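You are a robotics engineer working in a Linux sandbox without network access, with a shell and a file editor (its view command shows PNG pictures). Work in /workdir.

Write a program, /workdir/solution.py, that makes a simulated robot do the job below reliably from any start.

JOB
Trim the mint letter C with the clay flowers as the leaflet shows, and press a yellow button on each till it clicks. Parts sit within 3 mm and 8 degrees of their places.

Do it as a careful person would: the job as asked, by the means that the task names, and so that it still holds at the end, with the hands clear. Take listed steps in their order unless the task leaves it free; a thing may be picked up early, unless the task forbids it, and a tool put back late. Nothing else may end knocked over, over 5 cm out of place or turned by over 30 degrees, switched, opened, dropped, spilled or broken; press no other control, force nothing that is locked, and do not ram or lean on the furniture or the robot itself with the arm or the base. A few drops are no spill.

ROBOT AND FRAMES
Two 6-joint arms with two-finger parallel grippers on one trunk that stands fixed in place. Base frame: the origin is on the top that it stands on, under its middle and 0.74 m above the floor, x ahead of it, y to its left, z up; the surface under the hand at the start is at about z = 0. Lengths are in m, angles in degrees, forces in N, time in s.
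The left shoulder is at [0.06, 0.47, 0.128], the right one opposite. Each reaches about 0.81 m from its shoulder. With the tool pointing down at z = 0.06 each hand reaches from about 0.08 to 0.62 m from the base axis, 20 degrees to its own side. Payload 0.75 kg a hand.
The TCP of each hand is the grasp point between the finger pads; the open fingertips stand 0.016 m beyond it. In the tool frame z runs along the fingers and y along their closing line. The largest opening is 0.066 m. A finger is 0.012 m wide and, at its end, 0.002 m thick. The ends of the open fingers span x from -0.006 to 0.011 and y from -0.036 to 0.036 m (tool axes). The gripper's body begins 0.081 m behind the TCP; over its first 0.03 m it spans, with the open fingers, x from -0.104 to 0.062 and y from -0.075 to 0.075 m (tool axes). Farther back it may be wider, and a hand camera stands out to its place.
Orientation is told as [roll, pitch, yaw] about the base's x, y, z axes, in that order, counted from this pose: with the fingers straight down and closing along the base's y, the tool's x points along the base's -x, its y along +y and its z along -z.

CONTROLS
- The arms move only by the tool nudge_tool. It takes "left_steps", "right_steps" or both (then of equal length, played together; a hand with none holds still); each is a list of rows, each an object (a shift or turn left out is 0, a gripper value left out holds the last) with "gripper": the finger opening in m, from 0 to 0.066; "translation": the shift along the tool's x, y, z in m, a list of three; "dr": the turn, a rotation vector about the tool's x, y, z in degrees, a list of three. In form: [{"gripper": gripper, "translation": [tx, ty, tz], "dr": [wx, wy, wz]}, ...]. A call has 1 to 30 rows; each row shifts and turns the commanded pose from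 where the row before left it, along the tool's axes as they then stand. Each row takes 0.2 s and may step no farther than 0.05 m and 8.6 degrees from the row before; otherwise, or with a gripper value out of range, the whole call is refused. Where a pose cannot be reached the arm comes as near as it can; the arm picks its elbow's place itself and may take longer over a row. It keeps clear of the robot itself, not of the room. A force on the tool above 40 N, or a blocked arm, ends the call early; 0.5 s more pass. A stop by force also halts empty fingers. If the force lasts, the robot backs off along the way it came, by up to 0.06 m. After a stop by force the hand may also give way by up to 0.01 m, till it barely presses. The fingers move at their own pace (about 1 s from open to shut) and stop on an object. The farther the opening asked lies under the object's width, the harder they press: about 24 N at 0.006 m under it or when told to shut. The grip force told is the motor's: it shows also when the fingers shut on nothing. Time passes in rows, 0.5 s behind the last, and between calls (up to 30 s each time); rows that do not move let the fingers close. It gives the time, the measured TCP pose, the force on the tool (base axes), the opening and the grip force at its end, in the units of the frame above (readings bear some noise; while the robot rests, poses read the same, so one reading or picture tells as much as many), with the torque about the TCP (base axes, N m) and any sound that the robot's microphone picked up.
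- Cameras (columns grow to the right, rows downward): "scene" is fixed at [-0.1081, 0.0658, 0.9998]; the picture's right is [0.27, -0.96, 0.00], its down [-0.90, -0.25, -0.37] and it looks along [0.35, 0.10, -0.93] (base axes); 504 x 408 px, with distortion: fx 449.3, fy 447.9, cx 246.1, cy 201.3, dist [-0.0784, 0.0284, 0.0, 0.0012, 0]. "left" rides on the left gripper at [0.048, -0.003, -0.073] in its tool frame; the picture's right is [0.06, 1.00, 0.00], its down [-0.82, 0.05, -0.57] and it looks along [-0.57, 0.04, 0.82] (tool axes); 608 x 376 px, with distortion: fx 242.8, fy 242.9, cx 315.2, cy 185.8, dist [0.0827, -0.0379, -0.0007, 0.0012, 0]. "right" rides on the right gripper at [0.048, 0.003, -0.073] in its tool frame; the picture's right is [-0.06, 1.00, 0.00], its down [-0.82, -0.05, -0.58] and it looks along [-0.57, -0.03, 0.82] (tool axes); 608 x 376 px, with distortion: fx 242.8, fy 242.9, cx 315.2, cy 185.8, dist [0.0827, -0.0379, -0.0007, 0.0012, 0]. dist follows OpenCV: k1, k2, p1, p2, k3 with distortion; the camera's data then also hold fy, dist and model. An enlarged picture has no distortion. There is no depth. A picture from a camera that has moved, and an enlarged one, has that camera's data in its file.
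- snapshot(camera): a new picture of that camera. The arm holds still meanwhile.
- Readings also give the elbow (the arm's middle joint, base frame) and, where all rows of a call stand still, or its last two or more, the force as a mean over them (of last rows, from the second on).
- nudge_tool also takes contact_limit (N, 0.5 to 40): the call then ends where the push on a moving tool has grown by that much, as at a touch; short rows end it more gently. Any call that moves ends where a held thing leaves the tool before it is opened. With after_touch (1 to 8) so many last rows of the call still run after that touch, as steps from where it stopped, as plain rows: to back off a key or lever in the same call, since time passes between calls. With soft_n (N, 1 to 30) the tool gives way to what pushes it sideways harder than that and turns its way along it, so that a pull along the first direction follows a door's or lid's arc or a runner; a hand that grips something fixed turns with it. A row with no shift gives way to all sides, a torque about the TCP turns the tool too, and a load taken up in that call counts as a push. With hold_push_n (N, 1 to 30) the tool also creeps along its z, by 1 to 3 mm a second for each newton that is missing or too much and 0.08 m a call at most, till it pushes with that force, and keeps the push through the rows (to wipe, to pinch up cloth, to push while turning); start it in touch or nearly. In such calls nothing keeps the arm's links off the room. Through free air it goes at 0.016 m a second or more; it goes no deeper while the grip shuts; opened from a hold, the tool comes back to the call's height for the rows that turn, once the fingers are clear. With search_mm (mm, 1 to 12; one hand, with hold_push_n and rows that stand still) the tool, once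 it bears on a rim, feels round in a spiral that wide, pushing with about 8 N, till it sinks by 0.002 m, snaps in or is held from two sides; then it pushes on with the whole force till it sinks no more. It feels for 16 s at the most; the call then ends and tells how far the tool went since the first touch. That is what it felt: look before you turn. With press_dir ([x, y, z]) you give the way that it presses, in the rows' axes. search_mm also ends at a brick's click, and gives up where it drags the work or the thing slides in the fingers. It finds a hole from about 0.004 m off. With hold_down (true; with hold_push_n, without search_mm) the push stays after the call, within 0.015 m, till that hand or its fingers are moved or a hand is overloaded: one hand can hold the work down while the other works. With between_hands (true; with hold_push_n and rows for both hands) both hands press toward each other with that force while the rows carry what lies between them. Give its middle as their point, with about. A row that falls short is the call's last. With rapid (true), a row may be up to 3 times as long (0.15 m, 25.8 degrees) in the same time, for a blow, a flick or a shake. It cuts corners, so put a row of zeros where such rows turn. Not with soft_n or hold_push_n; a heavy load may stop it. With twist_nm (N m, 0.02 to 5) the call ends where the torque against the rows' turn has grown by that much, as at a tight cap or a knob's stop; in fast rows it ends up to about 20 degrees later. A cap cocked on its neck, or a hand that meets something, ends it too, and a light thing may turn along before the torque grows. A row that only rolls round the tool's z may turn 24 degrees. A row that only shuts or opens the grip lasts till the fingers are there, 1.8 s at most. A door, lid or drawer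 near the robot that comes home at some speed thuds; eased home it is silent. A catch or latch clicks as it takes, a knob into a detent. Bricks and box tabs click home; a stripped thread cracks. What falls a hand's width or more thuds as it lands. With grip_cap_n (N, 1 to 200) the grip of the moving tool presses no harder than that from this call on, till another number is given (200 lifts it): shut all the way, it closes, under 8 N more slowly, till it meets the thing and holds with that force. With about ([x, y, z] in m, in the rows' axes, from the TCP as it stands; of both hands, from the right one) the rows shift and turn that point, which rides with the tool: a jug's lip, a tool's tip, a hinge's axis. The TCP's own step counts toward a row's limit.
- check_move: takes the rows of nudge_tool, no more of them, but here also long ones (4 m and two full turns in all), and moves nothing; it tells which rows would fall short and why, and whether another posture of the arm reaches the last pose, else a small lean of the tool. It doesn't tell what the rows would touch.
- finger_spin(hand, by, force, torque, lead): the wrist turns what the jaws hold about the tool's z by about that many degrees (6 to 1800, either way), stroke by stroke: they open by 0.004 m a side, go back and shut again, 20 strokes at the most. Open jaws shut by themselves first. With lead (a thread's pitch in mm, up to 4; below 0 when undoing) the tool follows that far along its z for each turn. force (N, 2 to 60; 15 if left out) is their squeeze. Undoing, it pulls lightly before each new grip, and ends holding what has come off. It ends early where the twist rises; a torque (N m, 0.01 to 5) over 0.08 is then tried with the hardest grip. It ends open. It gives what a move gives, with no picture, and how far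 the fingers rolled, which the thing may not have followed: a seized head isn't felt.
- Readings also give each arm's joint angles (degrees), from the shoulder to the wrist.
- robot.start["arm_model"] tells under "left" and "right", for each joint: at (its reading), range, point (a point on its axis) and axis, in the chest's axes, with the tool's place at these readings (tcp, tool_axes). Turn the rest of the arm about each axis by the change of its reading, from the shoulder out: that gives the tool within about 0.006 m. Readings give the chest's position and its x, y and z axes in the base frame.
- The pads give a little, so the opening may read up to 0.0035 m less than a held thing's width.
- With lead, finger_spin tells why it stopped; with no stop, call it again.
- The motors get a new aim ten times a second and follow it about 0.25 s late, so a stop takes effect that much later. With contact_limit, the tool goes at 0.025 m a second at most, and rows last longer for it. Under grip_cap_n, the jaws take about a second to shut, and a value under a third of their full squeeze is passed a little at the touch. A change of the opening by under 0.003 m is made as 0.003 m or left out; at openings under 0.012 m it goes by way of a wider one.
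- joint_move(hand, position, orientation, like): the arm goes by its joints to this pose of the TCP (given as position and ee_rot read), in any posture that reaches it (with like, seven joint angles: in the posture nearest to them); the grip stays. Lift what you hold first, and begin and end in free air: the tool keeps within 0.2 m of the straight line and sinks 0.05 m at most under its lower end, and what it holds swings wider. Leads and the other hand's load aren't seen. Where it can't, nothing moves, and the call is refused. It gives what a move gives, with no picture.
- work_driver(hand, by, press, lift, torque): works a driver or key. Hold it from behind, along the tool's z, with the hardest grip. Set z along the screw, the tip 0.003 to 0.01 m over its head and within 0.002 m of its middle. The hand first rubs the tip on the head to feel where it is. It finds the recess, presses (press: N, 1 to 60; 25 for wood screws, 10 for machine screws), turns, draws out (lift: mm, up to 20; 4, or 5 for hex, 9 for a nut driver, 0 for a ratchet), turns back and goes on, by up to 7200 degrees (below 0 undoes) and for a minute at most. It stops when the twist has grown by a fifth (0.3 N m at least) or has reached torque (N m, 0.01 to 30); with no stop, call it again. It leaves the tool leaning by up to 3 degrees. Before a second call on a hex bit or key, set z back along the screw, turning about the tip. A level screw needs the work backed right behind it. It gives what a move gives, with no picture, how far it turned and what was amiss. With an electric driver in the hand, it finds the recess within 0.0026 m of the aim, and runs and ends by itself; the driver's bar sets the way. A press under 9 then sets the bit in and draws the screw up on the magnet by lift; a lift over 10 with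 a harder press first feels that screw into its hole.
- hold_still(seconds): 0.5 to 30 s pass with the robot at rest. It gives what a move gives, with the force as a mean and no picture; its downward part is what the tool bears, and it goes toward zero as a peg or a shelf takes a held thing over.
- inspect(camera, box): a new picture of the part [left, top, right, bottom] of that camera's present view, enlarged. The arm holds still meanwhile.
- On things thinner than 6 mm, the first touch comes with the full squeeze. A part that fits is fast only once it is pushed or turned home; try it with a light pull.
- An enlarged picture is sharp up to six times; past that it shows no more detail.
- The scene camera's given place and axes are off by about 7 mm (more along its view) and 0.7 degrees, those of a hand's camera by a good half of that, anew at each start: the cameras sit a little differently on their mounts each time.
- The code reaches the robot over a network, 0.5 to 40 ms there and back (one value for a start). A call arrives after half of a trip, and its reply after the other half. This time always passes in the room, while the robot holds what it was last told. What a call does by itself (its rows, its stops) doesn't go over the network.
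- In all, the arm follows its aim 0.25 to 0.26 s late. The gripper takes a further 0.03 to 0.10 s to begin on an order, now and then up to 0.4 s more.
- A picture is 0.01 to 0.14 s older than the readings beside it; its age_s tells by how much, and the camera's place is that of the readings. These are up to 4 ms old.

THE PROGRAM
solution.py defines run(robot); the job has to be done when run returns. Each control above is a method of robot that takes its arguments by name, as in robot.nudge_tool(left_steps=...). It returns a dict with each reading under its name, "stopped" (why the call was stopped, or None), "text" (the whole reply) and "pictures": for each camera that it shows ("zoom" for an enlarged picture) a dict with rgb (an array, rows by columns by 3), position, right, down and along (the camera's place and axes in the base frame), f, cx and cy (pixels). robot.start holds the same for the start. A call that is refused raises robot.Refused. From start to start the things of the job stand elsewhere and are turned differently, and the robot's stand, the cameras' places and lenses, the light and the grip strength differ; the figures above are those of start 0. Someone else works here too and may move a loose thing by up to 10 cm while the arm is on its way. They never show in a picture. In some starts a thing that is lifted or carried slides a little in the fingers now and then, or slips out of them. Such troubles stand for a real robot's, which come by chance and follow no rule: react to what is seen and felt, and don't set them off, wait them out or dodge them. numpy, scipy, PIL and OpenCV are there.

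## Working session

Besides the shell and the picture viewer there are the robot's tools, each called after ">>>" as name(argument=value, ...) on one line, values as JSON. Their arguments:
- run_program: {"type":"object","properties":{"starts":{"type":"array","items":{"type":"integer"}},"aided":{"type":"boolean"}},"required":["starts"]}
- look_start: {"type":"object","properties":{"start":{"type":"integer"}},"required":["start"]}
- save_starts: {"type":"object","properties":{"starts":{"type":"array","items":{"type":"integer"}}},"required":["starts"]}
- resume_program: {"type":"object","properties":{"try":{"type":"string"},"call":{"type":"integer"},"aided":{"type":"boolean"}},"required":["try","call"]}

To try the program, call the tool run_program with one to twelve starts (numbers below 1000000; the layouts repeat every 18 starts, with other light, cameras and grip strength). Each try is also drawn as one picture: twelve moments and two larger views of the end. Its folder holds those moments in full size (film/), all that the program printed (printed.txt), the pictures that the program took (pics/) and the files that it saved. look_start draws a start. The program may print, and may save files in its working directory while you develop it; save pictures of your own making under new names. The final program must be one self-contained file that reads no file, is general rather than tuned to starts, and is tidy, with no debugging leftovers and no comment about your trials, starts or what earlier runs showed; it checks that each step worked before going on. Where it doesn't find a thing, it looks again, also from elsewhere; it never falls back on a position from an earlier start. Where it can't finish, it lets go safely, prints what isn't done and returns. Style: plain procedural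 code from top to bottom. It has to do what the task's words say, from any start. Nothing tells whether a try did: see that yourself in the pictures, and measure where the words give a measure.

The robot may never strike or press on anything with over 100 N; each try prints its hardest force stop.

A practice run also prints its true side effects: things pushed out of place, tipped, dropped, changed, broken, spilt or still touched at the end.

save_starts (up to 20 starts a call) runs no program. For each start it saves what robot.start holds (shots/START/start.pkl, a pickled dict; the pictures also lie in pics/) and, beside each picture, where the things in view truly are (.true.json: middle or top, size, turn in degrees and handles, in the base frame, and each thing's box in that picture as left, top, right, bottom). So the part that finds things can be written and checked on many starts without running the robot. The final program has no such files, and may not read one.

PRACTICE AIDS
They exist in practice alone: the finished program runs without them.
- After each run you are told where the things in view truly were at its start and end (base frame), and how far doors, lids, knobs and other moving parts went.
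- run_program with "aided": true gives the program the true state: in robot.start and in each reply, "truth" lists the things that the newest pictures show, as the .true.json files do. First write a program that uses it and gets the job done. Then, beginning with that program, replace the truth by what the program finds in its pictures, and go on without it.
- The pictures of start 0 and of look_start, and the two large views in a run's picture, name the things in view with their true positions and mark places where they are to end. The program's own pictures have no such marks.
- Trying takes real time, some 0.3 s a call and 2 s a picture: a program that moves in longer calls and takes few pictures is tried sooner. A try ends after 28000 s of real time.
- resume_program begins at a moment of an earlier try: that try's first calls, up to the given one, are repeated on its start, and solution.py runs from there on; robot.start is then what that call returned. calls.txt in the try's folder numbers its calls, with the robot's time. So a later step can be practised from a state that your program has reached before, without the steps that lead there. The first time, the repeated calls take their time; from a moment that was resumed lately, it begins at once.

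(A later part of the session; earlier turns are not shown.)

>>> run_program(starts=[72000,72001,72002,72003,72004,72005,72006,72007,72008,72009,72010,72011], aided=false)

```text
start 72000: the program ran to its end; ended at 870 s after 687 calls; force stops 0; side effects: none; picture: runs/032_start72000/film.png
truly, at the start (base frame, m): pegged cee letter middle [0.35, 0.059, 0.024], turned -90.0 degrees; large clay flower middle [0.285, -0.233, 0.005], turned 111.0 degrees; small clay flower middle [0.429, 0.267, 0.005], turned 32.0 degrees; large clay flower middle [0.182, 0.059, 0.005], turned -80.0 degrees; small clay flower middle [0.313, -0.133, 0.005], turned 3.0 degrees; large clay flower middle [0.079, -0.195, 0.005], turned -42.0 degrees; small clay flower middle [0.197, 0.373, 0.005], turned 74.0 degrees; flower button middle [0.294, -0.059, 0.007], turned 125.0 degrees; flower button middle [0.434, 0.391, 0.007], turned 96.0 degrees; flower button middle [0.486, 0.036, 0.007], turned -67.0 degrees; flower button middle [0.408, -0.086, 0.007], turned 137.0 degrees; flower button middle [0.511, -0.199, 0.007], turned -127.0 degrees; flower button middle [0.34, 0.161, 0.007], turned -3.0 degrees; leaflet middle [0.619, 0.056, 0.133], turned -92.0 degrees
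truly, at the end (base frame, m): pegged cee letter middle [0.345, 0.064, 0.024], turned -92.0 degrees; large clay flower middle [0.397, 0.018, 0.036], turned 58.0 degrees; small clay flower middle [0.415, 0.067, 0.036], turned 30.0 degrees; large clay flower middle [0.375, 0.103, 0.036], turned -3.0 degrees; small clay flower middle [0.319, 0.106, 0.036], turned 148.0 degrees; large clay flower middle [0.276, 0.073, 0.036], turned 148.0 degrees; small clay flower middle [0.291, 0.022, 0.036], turned -91.0 degrees; flower button middle [0.276, 0.072, 0.047], turned 31.0 degrees; flower button middle [0.375, 0.104, 0.047], turned 119.0 degrees; flower button middle [0.415, 0.067, 0.047], turned -142.0 degrees; flower button middle [0.397, 0.017, 0.047], turned 127.0 degrees; flower button middle [0.29, 0.021, 0.047], turned -150.0 degrees; flower button middle [0.319, 0.106, 0.047], turned 15.0 degrees
Mishap: the small white flower was lost from sight

start 72001: the program ran to its end; ended at 694 s after 570 calls; force stops 0; side effects: none; picture: runs/032_start72001/film.png
truly, at the start (base frame, m): pegged cee letter middle [0.24, -0.087, 0.024], turned -97.0 degrees; large clay flower middle [-0.029, -0.291, 0.005], turned -152.0 degrees; small clay flower middle [0.275, 0.137, 0.005], turned -168.0 degrees; small clay flower middle [0.096, -0.205, 0.005], turned -68.0 degrees; large clay flower middle [0.106, 0.053, 0.005], turned -170.0 degrees; small clay flower middle [0.245, 0.243, 0.005], turned -132.0 degrees; flower button middle [0.209, 0.028, 0.007], turned -98.0 degrees; flower button middle [0.095, -0.128, 0.007], turned 84.0 degrees; flower button middle [0.2, 0.081, 0.007], turned -41.0 degrees; flower button middle [0.051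, -0.074, 0.007], turned 60.0 degrees; flower button middle [0.058, -0.275, 0.007], turned 83.0 degrees; leaflet middle [0.506, -0.064, 0.133], turned -90.0 degrees
truly, at the end (base frame, m): pegged cee letter middle [0.241, -0.086, 0.024], turned -95.0 degrees; large clay flower middle [0.291, -0.135, 0.036], turned 25.0 degrees; small clay flower middle [0.31, -0.087, 0.036], turned -156.0 degrees; large clay flower middle [0.273, -0.049, 0.036], turned 54.0 degrees; small clay flower middle [0.217, -0.044, 0.036], turned -5.0 degrees; large clay flower middle [0.173, -0.074, 0.036], turned -125.0 degrees; small clay flower middle [0.184, -0.127, 0.036], turned -157.0 degrees; flower button middle [0.172, -0.075, 0.047], turned -14.0 degrees; flower button middle [0.272, -0.048, 0.047], turned 74.0 degrees; flower button middle [0.184, -0.126, 0.047], turned -95.0 degrees; flower button middle [0.217, -0.043, 0.047], turned 55.0 degrees; flower button middle [0.311, -0.087, 0.047], turned -51.0 degrees; flower button middle [0.29, -0.136, 0.047], turned -45.0 degrees

start 72002: the program ran to its end; ended at 723 s after 559 calls; force stops 0; side effects: none; picture: runs/032_start72002/film.png
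truly, at the start (base frame, m): pegged cee letter middle [0.264, -0.025, 0.024], turned -91.0 degrees; large clay flower middle [0.184, -0.303, 0.005], turned -112.0 degrees; small clay flower middle [0.223, 0.093, 0.005], turned -73.0 degrees; large clay flower middle [0.111, 0.048, 0.005], turned 39.0 degrees; small clay flower middle [0.416, -0.201, 0.005], turned -55.0 degrees; large clay flower middle [0.17, -0.214, 0.005], turned -8.0 degrees; small clay flower middle [0.079, -0.071, 0.005], turned -152.0 degrees; flower button middle [0.122, 0.25, 0.007], turned 162.0 degrees; flower button middle [0.276, 0.208, 0.007], turned 61.0 degrees; flower button middle [0.17, 0.152, 0.007], turned -110.0 degrees; flower button middle [0.108, -0.019, 0.007], turned -50.0 degrees; flower button middle [0.102, -0.274, 0.007], turned 154.0 degrees; flower button middle [0.111, -0.19, 0.007], turned -39.0 degrees; leaflet middle [0.559, 0.024, 0.133], turned -89.0 degrees
truly, at the end (base frame, m): pegged cee letter middle [0.263, -0.025, 0.024], turned -91.0 degrees; large clay flower middle [0.316, -0.071, 0.036], turned 179.0 degrees; small clay flower middle [0.332, -0.021, 0.036], turned -61.0 degrees; large clay flower middle [0.292, 0.015, 0.036], turned 59.0 degrees; small clay flower middle [0.236, 0.016, 0.036], turned 29.0 degrees; large clay flower middle [0.194, -0.017, 0.036], turned 29.0 degrees; small clay flower middle [0.209, -0.069, 0.036], turned 118.0 degrees; flower button middle [0.236, 0.016, 0.047], turned 7.0 degrees; flower button middle [0.292, 0.015, 0.047], turned 108.0 degrees; flower button middle [0.194, -0.018, 0.047], turned -174.0 degrees; flower button middle [0.333, -0.021, 0.047], turned -106.0 degrees; flower button middle [0.316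, -0.071, 0.047], turned 29.0 degrees; flower button middle [0.209, -0.069, 0.047], turned 117.0 degrees
Mishap: the small pink flower doesn't lie right in the fingers

start 72003: the program ran to its end; ended at 687 s after 551 calls; force stops 0; side effects: none; picture: runs/032_start72003/film.png
truly, at the start (base frame, m): pegged cee letter middle [0.311, -0.026, 0.024], turned -91.0 degrees; large clay flower middle [0.471, -0.159, 0.005], turned -23.0 degrees; small clay flower middle [0.121, -0.002, 0.005], turned 21.0 degrees; large clay flower middle [0.195, 0.101, 0.005], turned -4.0 degrees; small clay flower middle [0.437, -0.259, 0.005], turned -59.0 degrees; large clay flower middle [0.195, -0.304, 0.005], turned -134.0 degrees; small clay flower middle [0.347, 0.252, 0.005], turned -17.0 degrees; flower button middle [0.28, 0.083, 0.007], turned -96.0 degrees; flower button middle [0.402, 0.191, 0.007], turned -177.0 degrees; flower button middle [0.256, -0.139, 0.007], turned 71.0 degrees; flower button middle [0.203, -0.161, 0.007], turned -170.0 degrees; flower button middle [0.324, -0.305, 0.007], turned -98.0 degrees; flower button middle [0.291, -0.241, 0.007], turned -137.0 degrees; leaflet middle [0.613, 0.134, 0.133], turned -90.0 degrees
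truly, at the end (base frame, m): pegged cee letter middle [0.309, -0.027, 0.024], turned -90.0 degrees; large clay flower middle [0.363, -0.072, 0.036], turned -1.0 degrees; small clay flower middle [0.379, -0.022, 0.036], turned -30.0 degrees; large clay flower middle [0.338, 0.013, 0.036], turned 30.0 degrees; small clay flower middle [0.282, 0.014, 0.036], turned 0.0 degrees; large clay flower middle [0.24, -0.021, 0.036], turned -1.0 degrees; small clay flower middle [0.256, -0.072, 0.036], turned -61.0 degrees; flower button middle [0.337, 0.014, 0.047], turned -82.0 degrees; flower button middle [0.282, 0.014, 0.047], turned 74.0 degrees; flower button middle [0.24, -0.022, 0.047], turned -30.0 degrees; flower button middle [0.379, -0.022, 0.047], turned 164.0 degrees; flower button middle [0.363, -0.072, 0.047], turned 153.0 degrees; flower button middle [0.256, -0.072, 0.047], turned 24.0 degrees

start 72004: the program ran to its end; ended at 746 s after 617 calls; force stops 0; side effects: none; picture: runs/032_start72004/film.png
truly, at the start (base frame, m): pegged cee letter middle [0.316, -0.067, 0.024], turned -160.0 degrees; large clay flower middle [0.338, -0.352, 0.005], turned -86.0 degrees; small clay flower middle [0.376, 0.235, 0.005], turned 52.0 degrees; large clay flower middle [0.245, 0.203, 0.005], turned 122.0 degrees; small clay flower middle [0.309, -0.231, 0.005], turned -87.0 degrees; large clay flower middle [0.214, -0.339, 0.005], turned -111.0 degrees; small clay flower middle [0.175, 0.007, 0.005], turned -50.0 degrees; flower button middle [0.432, 0.247, 0.007], turned -20.0 degrees; flower button middle [0.146, 0.056, 0.007], turned -11.0 degrees; flower button middle [0.353, 0.089, 0.007], turned 41.0 degrees; flower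 button middle [0.217, 0.087, 0.007], turned 84.0 degrees; flower button middle [0.163, -0.213, 0.007], turned 77.0 degrees; flower button middle [0.29, -0.278, 0.007], turned -117.0 degrees; leaflet middle [0.583, -0.102, 0.133], turned -85.0 degrees
truly, at the end (base frame, m): pegged cee letter middle [0.312, -0.061, 0.024], turned -160.0 degrees; large clay flower middle [0.288, -0.126, 0.036], turned 171.0 degrees; small clay flower middle [0.341, -0.124, 0.036], turned -39.0 degrees; large clay flower middle [0.359, -0.073, 0.036], turned 109.0 degrees; small clay flower middle [0.341, -0.02, 0.036], turned -70.0 degrees; large clay flower middle [0.293, 0.006, 0.036], turned -130.0 degrees; small clay flower middle [0.252, -0.027, 0.036], turned 170.0 degrees; flower button middle [0.293, 0.006, 0.047], turned 46.0 degrees; flower button middle [0.36, -0.073, 0.047], turned -104.0 degrees; flower button middle [0.34, -0.021, 0.047], turned 71.0 degrees; flower button middle [0.251, -0.026, 0.047], turned -162.0 degrees; flower button middle [0.288, -0.127, 0.047], turned -110.0 degrees; flower button middle [0.341, -0.124, 0.047], turned 173.0 degrees
Mishap: the yellow button was lost from sight

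start 72005: the program ran to its end; ended at 671 s after 572 calls; force stops 0; side effects: none; picture: runs/032_start72005/film.png
truly, at the start (base frame, m): pegged cee letter middle [0.249, -0.045, 0.024], turned -80.0 degrees; large clay flower middle [0.316, -0.39, 0.005], turned 72.0 degrees; small clay flower middle [0.084, -0.173, 0.005], turned 50.0 degrees; large clay flower middle [0.318, 0.142, 0.005], turned 71.0 degrees; small clay flower middle [0.192, -0.275, 0.005], turned 0.0 degrees; large clay flower middle [0.424, -0.411, 0.005], turned 3.0 degrees; small clay flower middle [0.196, 0.104, 0.005], turned -40.0 degrees; flower button middle [0.252, 0.092, 0.007], turned -35.0 degrees; flower button middle [0.41, 0.11, 0.007], turned -7.0 degrees; flower button middle [0.327, 0.211, 0.007], turned 63.0 degrees; flower button middle [0.187, -0.208, 0.007], turned 56.0 degrees; flower button middle [0.391, -0.093, 0.007], turned 64.0 degrees; flower button middle [0.094, -0.308, 0.007], turned -41.0 degrees; leaflet middle [0.588, 0.021, 0.133], turned -86.0 degrees
truly, at the end (base frame, m): pegged cee letter middle [0.246, -0.042, 0.024], turned -82.0 degrees; large clay flower middle [0.306, -0.079, 0.036], turned 9.0 degrees; small clay flower middle [0.314, -0.026, 0.036], turned -22.0 degrees; large clay flower middle [0.268, 0.002, 0.036], turned 99.0 degrees; small clay flower middle [0.213, -0.005, 0.036], turned 69.0 degrees; large clay flower middle [0.177, -0.046, 0.036], turned 159.0 degrees; small clay flower middle [0.199, -0.093, 0.036], turned -82.0 degrees; flower button middle [0.314, -0.026, 0.047], turned -22.0 degrees; flower button middle [0.212, -0.005, 0.047], turned -40.0 degrees; flower button middle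 [0.268, 0.003, 0.047], turned -150.0 degrees; flower button middle [0.306, -0.078, 0.047], turned -50.0 degrees; flower button middle [0.177, -0.047, 0.047], turned 170.0 degrees; flower button middle [0.2, -0.094, 0.047], turned 96.0 degrees

start 72006: the program ran to its end; ended at 702 s after 587 calls; force stops 0; side effects: none; picture: runs/032_start72006/film.png
truly, at the start (base frame, m): pegged cee letter middle [0.364, -0.01, 0.024], turned -90.0 degrees; large clay flower middle [0.47, -0.359, 0.005], turned 106.0 degrees; small clay flower middle [0.216, -0.066, 0.005], turned -173.0 degrees; large clay flower middle [0.351, 0.129, 0.005], turned 170.0 degrees; small clay flower middle [0.284, -0.223, 0.005], turned 21.0 degrees; large clay flower middle [0.172, -0.305, 0.005], turned 1.0 degrees; small clay flower middle [0.456, 0.137, 0.005], turned -172.0 degrees; flower button middle [0.394, 0.238, 0.007], turned 177.0 degrees; flower button middle [0.163, 0.164, 0.007], turned 62.0 degrees; flower button middle [0.507, 0.027, 0.007], turned 149.0 degrees; flower button middle [0.197, 0.064, 0.007], turned 85.0 degrees; flower button middle [0.415, -0.205, 0.007], turned 125.0 degrees; flower button middle [0.345, -0.176, 0.007], turned 11.0 degrees; leaflet middle [0.641, -0.066, 0.133], turned -88.0 degrees
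truly, at the end (base frame, m): pegged cee letter middle [0.359, -0.006, 0.024], turned -91.0 degrees; large clay flower middle [0.412, -0.052, 0.036], turned 59.0 degrees; small clay flower middle [0.429, -0.003, 0.036], turned 178.0 degrees; large clay flower middle [0.388, 0.034, 0.036], turned -122.0 degrees; small clay flower middle [0.333, 0.035, 0.036], turned 60.0 degrees; large clay flower middle [0.291, 0.002, 0.036], turned 149.0 degrees; small clay flower middle [0.306, -0.049, 0.036], turned 148.0 degrees; flower button middle [0.333, 0.036, 0.047], turned 40.0 degrees; flower button middle [0.388, 0.034, 0.047], turned -131.0 degrees; flower button middle [0.429, -0.002, 0.047], turned 169.0 degrees; flower button middle [0.29, 0.002, 0.047], turned -164.0 degrees; flower button middle [0.412, -0.052, 0.047], turned 105.0 degrees; flower button middle [0.305, -0.049, 0.047], turned 167.0 degrees

start 72007: the program ran to its end; ended at 677 s after 550 calls; force stops 0; side effects: none; picture: runs/032_start72007/film.png
truly, at the start (base frame, m): pegged cee letter middle [0.3, -0.041, 0.024], turned -90.0 degrees; large clay flower middle [0.27, -0.196, 0.005], turned -173.0 degrees; small clay flower middle [0.403, -0.202, 0.005], turned -114.0 degrees; large clay flower middle [0.389, 0.291, 0.005], turned -162.0 degrees; small clay flower middle [0.277, -0.341, 0.005], turned -129.0 degrees; large clay flower middle [0.118, -0.138, 0.005], turned 135.0 degrees; small clay flower middle [0.229, 0.082, 0.005], turned 43.0 degrees; flower button middle [0.459, -0.03, 0.007], turned -147.0 degrees; flower button middle [0.106, 0.19, 0.007], turned -120.0 degrees; flower button middle [0.257, 0.137, 0.007], turned 75.0 degrees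; flower button middle [0.097, 0.043, 0.007], turned 40.0 degrees; flower button middle [0.302, -0.43, 0.007], turned -31.0 degrees; flower button middle [0.323, -0.27, 0.007], turned -127.0 degrees; leaflet middle [0.589, -0.118, 0.133], turned -91.0 degrees
truly, at the end (base frame, m): pegged cee letter middle [0.299, -0.038, 0.024], turned -91.0 degrees; large clay flower middle [0.351, -0.083, 0.036], turned 60.0 degrees; small clay flower middle [0.368, -0.033, 0.036], turned -90.0 degrees; large clay flower middle [0.327, 0.002, 0.036], turned -62.0 degrees; small clay flower middle [0.272, 0.003, 0.036], turned -62.0 degrees; large clay flower middle [0.23, -0.031, 0.036], turned -121.0 degrees; small clay flower middle [0.244, -0.082, 0.036], turned 150.0 degrees; flower button middle [0.368, -0.033, 0.047], turned 169.0 degrees; flower button middle [0.272, 0.003, 0.047], turned 96.0 degrees; flower button middle [0.327, 0.003, 0.047], turned 163.0 degrees; flower button middle [0.229, -0.031, 0.047], turned 145.0 degrees; flower button middle [0.352, -0.084, 0.047], turned -107.0 degrees; flower button middle [0.245, -0.082, 0.047], turned 55.0 degrees

start 72008: the program ran to its end; ended at 859 s after 713 calls; force stops 0; side effects: none; picture: runs/032_start72008/film.png
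truly, at the start (base frame, m): pegged cee letter middle [0.341, -0.069, 0.024], turned -102.0 degrees; large clay flower middle [0.435, -0.25, 0.005], turned 53.0 degrees; small clay flower middle [0.276, 0.151, 0.005], turned 27.0 degrees; large clay flower middle [0.346, 0.298, 0.005], turned -46.0 degrees; small clay flower middle [0.173, -0.162, 0.005], turned -27.0 degrees; large clay flower middle [0.112, -0.052, 0.005], turned -38.0 degrees; small clay flower middle [0.469, 0.147, 0.005], turned -163.0 degrees; flower button middle [0.15, 0.14, 0.007], turned 4.0 degrees; flower button middle [0.347, 0.049, 0.007], turned -112.0 degrees; flower button middle [0.427, 0.221, 0.007], turned -31.0 degrees; flower button middle [0.392, 0.148, 0.007], turned 65.0 degrees; flower button middle [0.089, -0.231, 0.007], turned -165.0 degrees; flower button middle [0.316, -0.228, 0.007], turned 66.0 degrees; leaflet middle [0.63, 0.061, 0.133], turned -84.0 degrees
truly, at the end (base frame, m): pegged cee letter middle [0.34, -0.072, 0.024], turned -102.0 degrees; large clay flower middle [0.383, -0.126, 0.036], turned -42.0 degrees; small clay flower middle [0.409, -0.081, 0.036], turned -130.0 degrees; large clay flower middle [0.375, -0.038, 0.036], turned -12.0 degrees; small clay flower middle [0.32, -0.027, 0.036], turned -11.0 degrees; large clay flower middle [0.273, -0.052, 0.036], turned 168.0 degrees; small clay flower middle [0.278, -0.105, 0.036], turned 109.0 degrees; flower button middle [0.273, -0.053, 0.047], turned -148.0 degrees; flower button middle [0.383, -0.127, 0.047], turned 82.0 degrees; flower button middle [0.321, -0.027, 0.047], turned 178.0 degrees; flower button middle [0.375, -0.038, 0.047], turned -45.0 degrees; flower button middle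 [0.278, -0.106, 0.047], turned -42.0 degrees; flower button middle [0.409, -0.081, 0.047], turned -10.0 degrees
Mishap: the yellow button was lost from sight

start 72009: the program ran to its end; ended at 804 s after 641 calls; force stops 0; side effects: none; picture: runs/032_start72009/film.png
truly, at the start (base frame, m): pegged cee letter middle [0.285, -0.106, 0.024], turned -75.0 degrees; large clay flower middle [0.286, -0.329, 0.005], turned 70.0 degrees; small clay flower middle [0.372, 0.126, 0.005], turned -124.0 degrees; large clay flower middle [0.098, 0.131, 0.005], turned 142.0 degrees; small clay flower middle [0.087, -0.104, 0.005], turned 178.0 degrees; large clay flower middle [0.079, -0.217, 0.005], turned 104.0 degrees; small clay flower middle [0.11, 0.309, 0.005], turned 101.0 degrees; flower button middle [0.21, 0.021, 0.007], turned -90.0 degrees; flower button middle [0.202, 0.156, 0.007], turned -134.0 degrees; flower button middle [0.165, -0.236, 0.007], turned 97.0 degrees; flower button middle [-0.032, -0.214, 0.007], turned 111.0 degrees; flower button middle [0.12, -0.352, 0.007], turned -4.0 degrees; flower button middle [0.381, 0.017, 0.007], turned 50.0 degrees; leaflet middle [0.534, 0.004, 0.133], turned -93.0 degrees
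truly, at the end (base frame, m): pegged cee letter middle [0.28, -0.115, 0.024], turned -73.0 degrees; large clay flower middle [0.344, -0.142, 0.036], turned 48.0 degrees; small clay flower middle [0.344, -0.09, 0.036], turned 48.0 degrees; large clay flower middle [0.294, -0.068, 0.036], turned -102.0 degrees; small clay flower middle [0.242, -0.085, 0.036], turned 17.0 degrees; large clay flower middle [0.212, -0.13, 0.036], turned -164.0 degrees; small clay flower middle [0.243, -0.174, 0.036], turned 166.0 degrees; flower button middle [0.241, -0.084, 0.047], turned 130.0 degrees; flower button middle [0.294, -0.068, 0.047], turned 23.0 degrees; flower button middle [0.344, -0.142, 0.047], turned 31.0 degrees; flower button middle [0.212, -0.131, 0.047], turned -173.0 degrees; flower button middle [0.242, -0.174, 0.047], turned 146.0 degrees; flower button middle [0.344, -0.089, 0.047], turned -12.0 degrees

start 72010: the program ran to its end; ended at 699 s after 579 calls; force stops 0; side effects: none; picture: runs/032_start72010/film.png
truly, at the start (base frame, m): pegged cee letter middle [0.28, -0.009, 0.024], turned 120.0 degrees; large clay flower middle [0.283, -0.391, 0.005], turned 92.0 degrees; small clay flower middle [0.152, 0.173, 0.005], turned 41.0 degrees; large clay flower middle [0.373, 0.183, 0.005], turned 18.0 degrees; small clay flower middle [0.49, -0.263, 0.005], turned 126.0 degrees; large clay flower middle [0.137, -0.226, 0.005], turned -147.0 degrees; small clay flower middle [0.245, 0.199, 0.005], turned 105.0 degrees; flower button middle [0.228, 0.137, 0.007], turned 21.0 degrees; flower button middle [0.305, 0.167, 0.007], turned 119.0 degrees; flower button middle [0.073, 0.07, 0.007], turned 121.0 degrees; flower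 button middle [0.064, -0.276, 0.007], turned -46.0 degrees; flower button middle [0.074, -0.061, 0.007], turned -21.0 degrees; flower button middle [0.069, -0.215, 0.007], turned -165.0 degrees; leaflet middle [0.552, 0.022, 0.133], turned -93.0 degrees
truly, at the end (base frame, m): pegged cee letter middle [0.28, -0.01, 0.024], turned 120.0 degrees; large clay flower middle [0.212, 0.004, 0.036], turned -89.0 degrees; small clay flower middle [0.223, -0.048, 0.036], turned 0.0 degrees; large clay flower middle [0.277, -0.059, 0.036], turned -30.0 degrees; small clay flower middle [0.325, -0.031, 0.036], turned 150.0 degrees; large clay flower middle [0.343, 0.02, 0.036], turned -121.0 degrees; small clay flower middle [0.304, 0.055, 0.036], turned 180.0 degrees; flower button middle [0.343, 0.02, 0.047], turned 93.0 degrees; flower button middle [0.304, 0.056, 0.047], turned -118.0 degrees; flower button middle [0.211, 0.003, 0.047], turned -98.0 degrees; flower button middle [0.276, -0.059, 0.047], turned 131.0 degrees; flower button middle [0.325, -0.031, 0.047], turned -44.0 degrees; flower button middle [0.223, -0.049, 0.047], turned -47.0 degrees

start 72011: the program ran to its end; ended at 827 s after 624 calls; force stops 0; side effects: none; picture: runs/032_start72011/film.png
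truly, at the start (base frame, m): pegged cee letter middle [0.365, -0.171, 0.024], turned 5.0 degrees; large clay flower middle [0.247, -0.349, 0.005], turned 87.0 degrees; small clay flower middle [0.322, 0.042, 0.005], turned -87.0 degrees; large clay flower middle [0.335, -0.025, 0.005], turned -88.0 degrees; small clay flower middle [0.331, -0.338, 0.005], turned 95.0 degrees; large clay flower middle [0.419, -0.422, 0.005], turned 22.0 degrees; small clay flower middle [0.321, 0.138, 0.005], turned 150.0 degrees; flower button middle [0.208, 0.059, 0.007], turned -68.0 degrees; flower button middle [0.25, -0.149, 0.007], turned 161.0 degrees; flower button middle [0.367, 0.268, 0.007], turned -179.0 degrees; flower button middle [0.217, -0.29, 0.007], turned 74.0 degrees; flower button middle [0.187, -0.076, 0.007], turned -8.0 degrees; flower button middle [0.402, -0.03, 0.007], turned -179.0 degrees; leaflet middle [0.571, -0.043, 0.133], turned -90.0 degrees
truly, at the end (base frame, m): pegged cee letter middle [0.363, -0.173, 0.024], turned 4.0 degrees; large clay flower middle [0.404, -0.116, 0.036], turned -176.0 degrees; small clay flower middle [0.353, -0.104, 0.036], turned -25.0 degrees; large clay flower middle [0.32, -0.148, 0.036], turned 123.0 degrees; small clay flower middle [0.324, -0.202, 0.036], turned -115.0 degrees; large clay flower middle [0.362, -0.241, 0.036], turned -86.0 degrees; small clay flower middle [0.411, -0.223, 0.036], turned 94.0 degrees; flower button middle [0.404, -0.116, 0.047], turned -108.0 degrees; flower button middle [0.411, -0.223, 0.047], turned 79.0 degrees; flower button middle [0.353, -0.104, 0.047], turned -125.0 degrees; flower button middle [0.362, -0.242, 0.047], turned -57.0 degrees; flower button middle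 [0.324, -0.203, 0.047], turned 113.0 degrees; flower button middle [0.32, -0.148, 0.047], turned 81.0 degrees
Mishap: the yellow button was lost from sight
```

>>> run_program(starts=[72012,72013,72014,72015,72016,72017], aided=false)

```text
start 72012: the program ran to its end; ended at 745 s after 596 calls; force stops 0; side effects: none; picture: runs/033_start72012/film.png
truly, at the start (base frame, m): pegged cee letter middle [0.309, -0.029, 0.024], turned 15.0 degrees; large clay flower middle [0.273, -0.248, 0.005], turned 6.0 degrees; small clay flower middle [0.159, 0.255, 0.005], turned 4.0 degrees; large clay flower middle [0.305, 0.311, 0.005], turned 136.0 degrees; small clay flower middle [0.292, -0.316, 0.005], turned 110.0 degrees; large clay flower middle [0.148, -0.157, 0.005], turned -67.0 degrees; small clay flower middle [0.407, 0.233, 0.005], turned -165.0 degrees; flower button middle [0.338, 0.121, 0.007], turned 140.0 degrees; flower button middle [0.126, 0.066, 0.007], turned -72.0 degrees; flower button middle [0.238, 0.122, 0.007], turned 46.0 degrees; flower button middle [0.44, 0.022, 0.007], turned 141.0 degrees; flower button middle [0.408, -0.219, 0.007], turned -127.0 degrees; flower button middle [0.053, -0.151, 0.007], turned 67.0 degrees; leaflet middle [0.583, 0.027, 0.133], turned -92.0 degrees
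truly, at the end (base frame, m): pegged cee letter middle [0.31, -0.033, 0.024], turned 12.0 degrees; large clay flower middle [0.343, 0.028, 0.036], turned -18.0 degrees; small clay flower middle [0.29, 0.034, 0.036], turned 163.0 degrees; large clay flower middle [0.264, -0.014, 0.036], turned -49.0 degrees; small clay flower middle [0.275, -0.069, 0.036], turned -78.0 degrees; large clay flower middle [0.318, -0.101, 0.036], turned 131.0 degrees; small clay flower middle [0.364, -0.077, 0.036], turned 162.0 degrees; flower button middle [0.29, 0.034, 0.047], turned -176.0 degrees; flower button middle [0.264, -0.014, 0.047], turned 40.0 degrees; flower button middle [0.343, 0.029, 0.047], turned -83.0 degrees; flower button middle [0.275, -0.068, 0.047], turned 124.0 degrees; flower button middle [0.318, -0.102, 0.047], turned 46.0 degrees; flower button middle [0.364, -0.076, 0.047], turned -21.0 degrees

start 72013: the program ran to its end; ended at 781 s after 627 calls; force stops 0; side effects: none; picture: runs/033_start72013/film.png
truly, at the start (base frame, m): pegged cee letter middle [0.283, -0.072, 0.024], turned -115.0 degrees; large clay flower middle [0.131, -0.273, 0.005], turned -151.0 degrees; small clay flower middle [0.356, 0.32, 0.005], turned -116.0 degrees; large clay flower middle [0.109, 0.163, 0.005], turned 152.0 degrees; small clay flower middle [0.285, -0.28, 0.005], turned 94.0 degrees; large clay flower middle [0.475, 0.001, 0.005], turned -151.0 degrees; small clay flower middle [0.238, 0.15, 0.005], turned 160.0 degrees; flower button middle [0.493, 0.173, 0.007], turned 20.0 degrees; flower button middle [0.574, 0.204, 0.007], turned 43.0 degrees; flower button middle [0.355, 0.119, 0.007], turned 65.0 degrees; flower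 button middle [0.506, -0.232, 0.007], turned -88.0 degrees; flower button middle [0.614, -0.304, 0.007], turned 106.0 degrees; flower button middle [0.489, -0.14, 0.007], turned -87.0 degrees; leaflet middle [0.642, -0.044, 0.133], turned -91.0 degrees
truly, at the end (base frame, m): pegged cee letter middle [0.282, -0.064, 0.024], turned -116.0 degrees; large clay flower middle [0.311, -0.127, 0.036], turned 64.0 degrees; small clay flower middle [0.347, -0.09, 0.036], turned 154.0 degrees; large clay flower middle [0.325, -0.04, 0.036], turned -55.0 degrees; small clay flower middle [0.275, -0.016, 0.036], turned 124.0 degrees; large clay flower middle [0.222, -0.03, 0.036], turned -54.0 degrees; small clay flower middle [0.215, -0.082, 0.036], turned -55.0 degrees; flower button middle [0.222, -0.029, 0.047], turned -5.0 degrees; flower button middle [0.275, -0.015, 0.047], turned 4.0 degrees; flower button middle [0.325, -0.04, 0.047], turned 109.0 degrees; flower button middle [0.347, -0.089, 0.047], turned 42.0 degrees; flower button middle [0.311, -0.128, 0.047], turned 155.0 degrees; flower button middle [0.215, -0.082, 0.047], turned -126.0 degrees
Mishap: the small pink flower was lost from sight

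start 72014: the program ran to its end; ended at 691 s after 578 calls; force stops 0; side effects: none; picture: runs/033_start72014/film.png
truly, at the start (base frame, m): pegged cee letter middle [0.233, 0.039, 0.024], turned -100.0 degrees; large clay flower middle [0.246, -0.133, 0.005], turned -10.0 degrees; small clay flower middle [0.319, 0.202, 0.005], turned -173.0 degrees; large clay flower middle [0.338, 0.293, 0.005], turned -128.0 degrees; small clay flower middle [0.465, -0.207, 0.005], turned -73.0 degrees; large clay flower middle [0.244, -0.225, 0.005], turned -125.0 degrees; small clay flower middle [0.435, 0.082, 0.005], turned -74.0 degrees; flower button middle [0.227, 0.35, 0.007], turned -84.0 degrees; flower button middle [0.213, 0.249, 0.007], turned 3.0 degrees; flower button middle [0.122, 0.19, 0.007], turned -81.0 degrees; flower button middle [0.379, 0.013, 0.007], turned 166.0 degrees; flower button middle [0.136, -0.097, 0.007], turned -66.0 degrees; flower button middle [0.312, -0.339, 0.007], turned -175.0 degrees; leaflet middle [0.599, 0.051, 0.133], turned -89.0 degrees
truly, at the end (base frame, m): pegged cee letter middle [0.23, 0.038, 0.024], turned -99.0 degrees; large clay flower middle [0.276, -0.014, 0.036], turned -99.0 degrees; small clay flower middle [0.299, 0.034, 0.036], turned -158.0 degrees; large clay flower middle [0.263, 0.074, 0.036], turned -68.0 degrees; small clay flower middle [0.209, 0.083, 0.036], turned -8.0 degrees; large clay flower middle [0.163, 0.054, 0.036], turned -68.0 degrees; small clay flower middle [0.17, 0.002, 0.036], turned -162.0 degrees; flower button middle [0.209, 0.083, 0.047], turned 98.0 degrees; flower button middle [0.264, 0.075, 0.047], turned 112.0 degrees; flower button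 middle [0.162, 0.054, 0.047], turned 157.0 degrees; flower button middle [0.299, 0.033, 0.047], turned -105.0 degrees; flower button middle [0.17, 0.002, 0.047], turned 107.0 degrees; flower button middle [0.276, -0.014, 0.047], turned 100.0 degrees

start 72015: the program ran to its end; ended at 741 s after 597 calls; force stops 0; side effects: none; picture: runs/033_start72015/film.png
truly, at the start (base frame, m): pegged cee letter middle [0.22, -0.075, 0.024], turned -70.0 degrees; large clay flower middle [0.248, -0.258, 0.005], turned -127.0 degrees; small clay flower middle [0.391, -0.038, 0.005], turned 137.0 degrees; large clay flower middle [0.35, 0.148, 0.005], turned -175.0 degrees; small clay flower middle [0.454, -0.33, 0.005], turned 13.0 degrees; large clay flower middle [0.216, 0.113, 0.005], turned 169.0 degrees; small clay flower middle [0.11, 0.115, 0.005], turned 145.0 degrees; flower button middle [0.33, 0.097, 0.007], turned -87.0 degrees; flower button middle [0.32, 0.213, 0.007], turned 88.0 degrees; flower button middle [0.154, 0.056, 0.007], turned 75.0 degrees; flower button middle [0.32, -0.205, 0.007], turned -86.0 degrees; flower button middle [0.069, -0.204, 0.007], turned -63.0 degrees; flower button middle [0.161, -0.215, 0.007], turned -47.0 degrees; leaflet middle [0.581, 0.042, 0.133], turned -92.0 degrees
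truly, at the end (base frame, m): pegged cee letter middle [0.215, -0.076, 0.024], turned -71.0 degrees; large clay flower middle [0.281, -0.102, 0.036], turned 170.0 degrees; small clay flower middle [0.28, -0.048, 0.036], turned 109.0 degrees; large clay flower middle [0.228, -0.029, 0.036], turned 19.0 degrees; small clay flower middle [0.176, -0.046, 0.036], turned 139.0 degrees; large clay flower middle [0.149, -0.094, 0.036], turned 139.0 degrees; small clay flower middle [0.179, -0.136, 0.036], turned -101.0 degrees; flower button middle [0.229, -0.029, 0.047], turned -79.0 degrees; flower button middle [0.176, -0.047, 0.047], turned 177.0 degrees; flower button middle [0.279, -0.049, 0.047], turned -13.0 degrees; flower button middle [0.281, -0.101, 0.047], turned -137.0 degrees; flower button middle [0.148, -0.093, 0.047], turned 69.0 degrees; flower button middle [0.18, -0.136, 0.047], turned 103.0 degrees
Mishap: the yellow button was lost from sight

start 72016: the program ran to its end; ended at 744 s after 597 calls; force stops 0; side effects: none; picture: runs/033_start72016/film.png
truly, at the start (base frame, m): pegged cee letter middle [0.357, 0.055, 0.024], turned 107.0 degrees; large clay flower middle [0.325, -0.227, 0.005], turned 102.0 degrees; small clay flower middle [0.137, -0.105, 0.005], turned -91.0 degrees; large clay flower middle [0.255, 0.213, 0.005], turned -7.0 degrees; small clay flower middle [0.318, -0.082, 0.005], turned 67.0 degrees; large clay flower middle [0.008, -0.125, 0.005], turned 177.0 degrees; small clay flower middle [0.44, 0.294, 0.005], turned 34.0 degrees; flower button middle [0.173, 0.127, 0.007], turned -67.0 degrees; flower button middle [0.121, -0.053, 0.007], turned -170.0 degrees; flower button middle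 [0.334, 0.204, 0.007], turned 52.0 degrees; flower button middle [0.14, -0.152, 0.007], turned -21.0 degrees; flower button middle [0.22, -0.241, 0.007], turned 2.0 degrees; flower button middle [0.171, -0.282, 0.007], turned 61.0 degrees; leaflet middle [0.59, 0.02, 0.133], turned -90.0 degrees
truly, at the end (base frame, m): pegged cee letter middle [0.354, 0.054, 0.024], turned 106.0 degrees; large clay flower middle [0.29, 0.083, 0.036], turned -14.0 degrees; small clay flower middle [0.288, 0.03, 0.036], turned -163.0 degrees; large clay flower middle [0.339, 0.007, 0.036], turned -45.0 degrees; small clay flower middle [0.392, 0.024, 0.036], turned 46.0 degrees; large clay flower middle [0.421, 0.068, 0.036], turned -165.0 degrees; small clay flower middle [0.392, 0.112, 0.036], turned 16.0 degrees; flower button middle [0.29, 0.083, 0.047], turned 177.0 degrees; flower button middle [0.422, 0.069, 0.047], turned -74.0 degrees; flower button middle [0.392, 0.113, 0.047], turned -179.0 degrees; flower button middle [0.288, 0.03, 0.047], turned 125.0 degrees; flower button middle [0.392, 0.023, 0.047], turned -149.0 degrees; flower button middle [0.338, 0.007, 0.047], turned -84.0 degrees

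start 72017: the program ran to its end; ended at 772 s after 596 calls; force stops 0; side effects: none; picture: runs/033_start72017/film.png
truly, at the start (base frame, m): pegged cee letter middle [0.351, -0.089, 0.024], turned -100.0 degrees; large clay flower middle [0.379, -0.427, 0.005], turned 104.0 degrees; small clay flower middle [0.379, 0.163, 0.005], turned -12.0 degrees; large clay flower middle [0.065, 0.122, 0.005], turned -20.0 degrees; small clay flower middle [0.152, -0.105, 0.005], turned 118.0 degrees; large clay flower middle [0.308, -0.3, 0.005], turned -24.0 degrees; small clay flower middle [0.214, 0.242, 0.005], turned 79.0 degrees; flower button middle [0.181, 0.177, 0.007], turned 61.0 degrees; flower button middle [0.222, 0.056, 0.007], turned 118.0 degrees; flower button middle [0.092, -0.033, 0.007], turned -76.0 degrees; flower button middle [0.218, -0.231, 0.007], turned -70.0 degrees; flower button middle [0.232, -0.31, 0.007], turned 111.0 degrees; flower button middle [0.183, -0.208, 0.007], turned 9.0 degrees; leaflet middle [0.605, -0.138, 0.133], turned -92.0 degrees
truly, at the end (base frame, m): pegged cee letter middle [0.349, -0.089, 0.024], turned -99.0 degrees; large clay flower middle [0.395, -0.142, 0.036], turned 50.0 degrees; small clay flower middle [0.419, -0.095, 0.036], turned 80.0 degrees; large clay flower middle [0.384, -0.054, 0.036], turned -40.0 degrees; small clay flower middle [0.329, -0.045, 0.036], turned 141.0 degrees; large clay flower middle [0.283, -0.073, 0.036], turned 81.0 degrees; small clay flower middle [0.289, -0.125, 0.036], turned 20.0 degrees; flower button middle [0.329, -0.045, 0.047], turned -99.0 degrees; flower button middle [0.384, -0.054, 0.047], turned 98.0 degrees; flower button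 middle [0.282, -0.073, 0.047], turned 93.0 degrees; flower button middle [0.29, -0.125, 0.047], turned 73.0 degrees; flower button middle [0.395, -0.142, 0.047], turned -1.0 degrees; flower button middle [0.419, -0.095, 0.047], turned 37.0 degrees
```

View /workdir/runs/032_start72007/film.png

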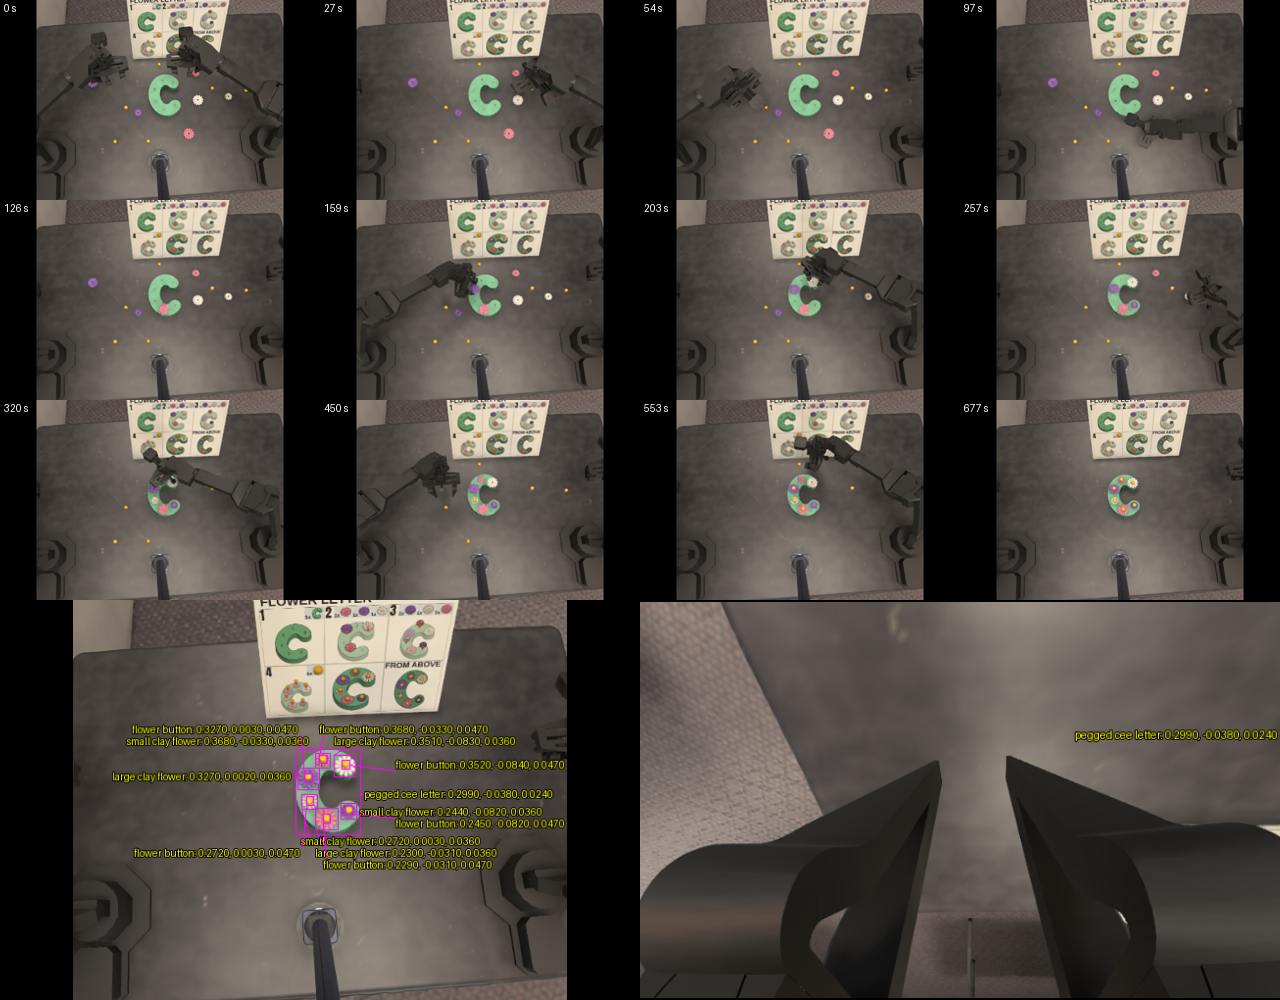

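```bash
cd /workdir && md5sum solution.py solution_final_v3.py && python -m py_compile solution.py && wc -l solution.py && sed -n 1,60p solution.py && grep -nE "open\(|truth|pickle|imwrite|imread|np\.load" solution.py
```

```text
cf3ce773960e5015adb554e80d5ed4ae  solution.py
cf3ce773960e5015adb554e80d5ed4ae  solution_final_v3.py
1491 solution.py
"""Trims the mint letter C with the clay flowers as the leaflet shows and presses a button onto each.

Things are located by fitting their outlines to the hand cameras' pictures. Every fit also corrects a model of
the arms' joint errors, and the last millimetres of each move are steered by sight. Lengths are in m and angles
in radians. A hand's pose is that of the point between its fingertips.
"""
from itertools import islice

import cv2
import numpy as np
from scipy.ndimage import gaussian_filter1d
from scipy.spatial.transform import Rotation

# The leaflet's design, in the order of its steps: peg (counted from the C's upper end), size and colour.
# Every flower has a petal pointing the way that the C opens.
DESIGN = [(4, "large", "pink"), (2, "large", "purple"), (0, "large", "white"),
          (5, "small", "purple"), (3, "small", "white"), (1, "small", "pink")]
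BUTTONS = [(peg, "button", "yellow") for peg in range(6)]

WIDTH = {"large": 0.049, "small": 0.034, "button": 0.016}
FLOWER_HEIGHT, BUTTON_HEIGHT = 0.009, 0.0132
MIDDLE = {"large": FLOWER_HEIGHT / 2, "small": FLOWER_HEIGHT / 2, "button": BUTTON_HEIGHT / 2}
BUTTON_PROFILE = [(0.008, 0), (0.008, 0.0092), (0.00655, 0.0118), (0.0035, BUTTON_HEIGHT)]
LETTER_HEIGHT, LETTER_BEVEL = 0.032, 0.0012
PEG_HEIGHT = 0.016
STROKE = 0.026
LEAFLET_WIDTH, LEAFLET_DEPTH, LEAFLET_HEIGHT, LEAFLET_LEAN = 0.42, 0.193, 0.265, np.radians(27)

HANDS = ("left", "right")
OPEN = 0.066
TRAVEL_HEIGHT = 0.07
UP = np.array([0.0, 0.0, 1.0])
POINTING_DOWN = np.diag([-1.0, 1.0, -1.0])
inv = np.linalg.inv
norm = np.linalg.norm


# ---- Geometry ----

def turn(vector):
    return cv2.Rodrigues(np.asarray(vector, float))[0]


def turn_of(matrix):
    return Rotation.from_matrix(matrix).as_rotvec()


def frame(rotation=None, origin=(0, 0, 0)):
    pose = np.eye(4)
    pose[:3, :3] = np.eye(3) if rotation is None else rotation
    pose[:3, 3] = origin
    return pose


def upright(origin, yaw=0.0):
    return frame(turn(UP * yaw), origin)


def yaw_of(pose):
    return np.arctan2(pose[1, 0], pose[0, 0])
```

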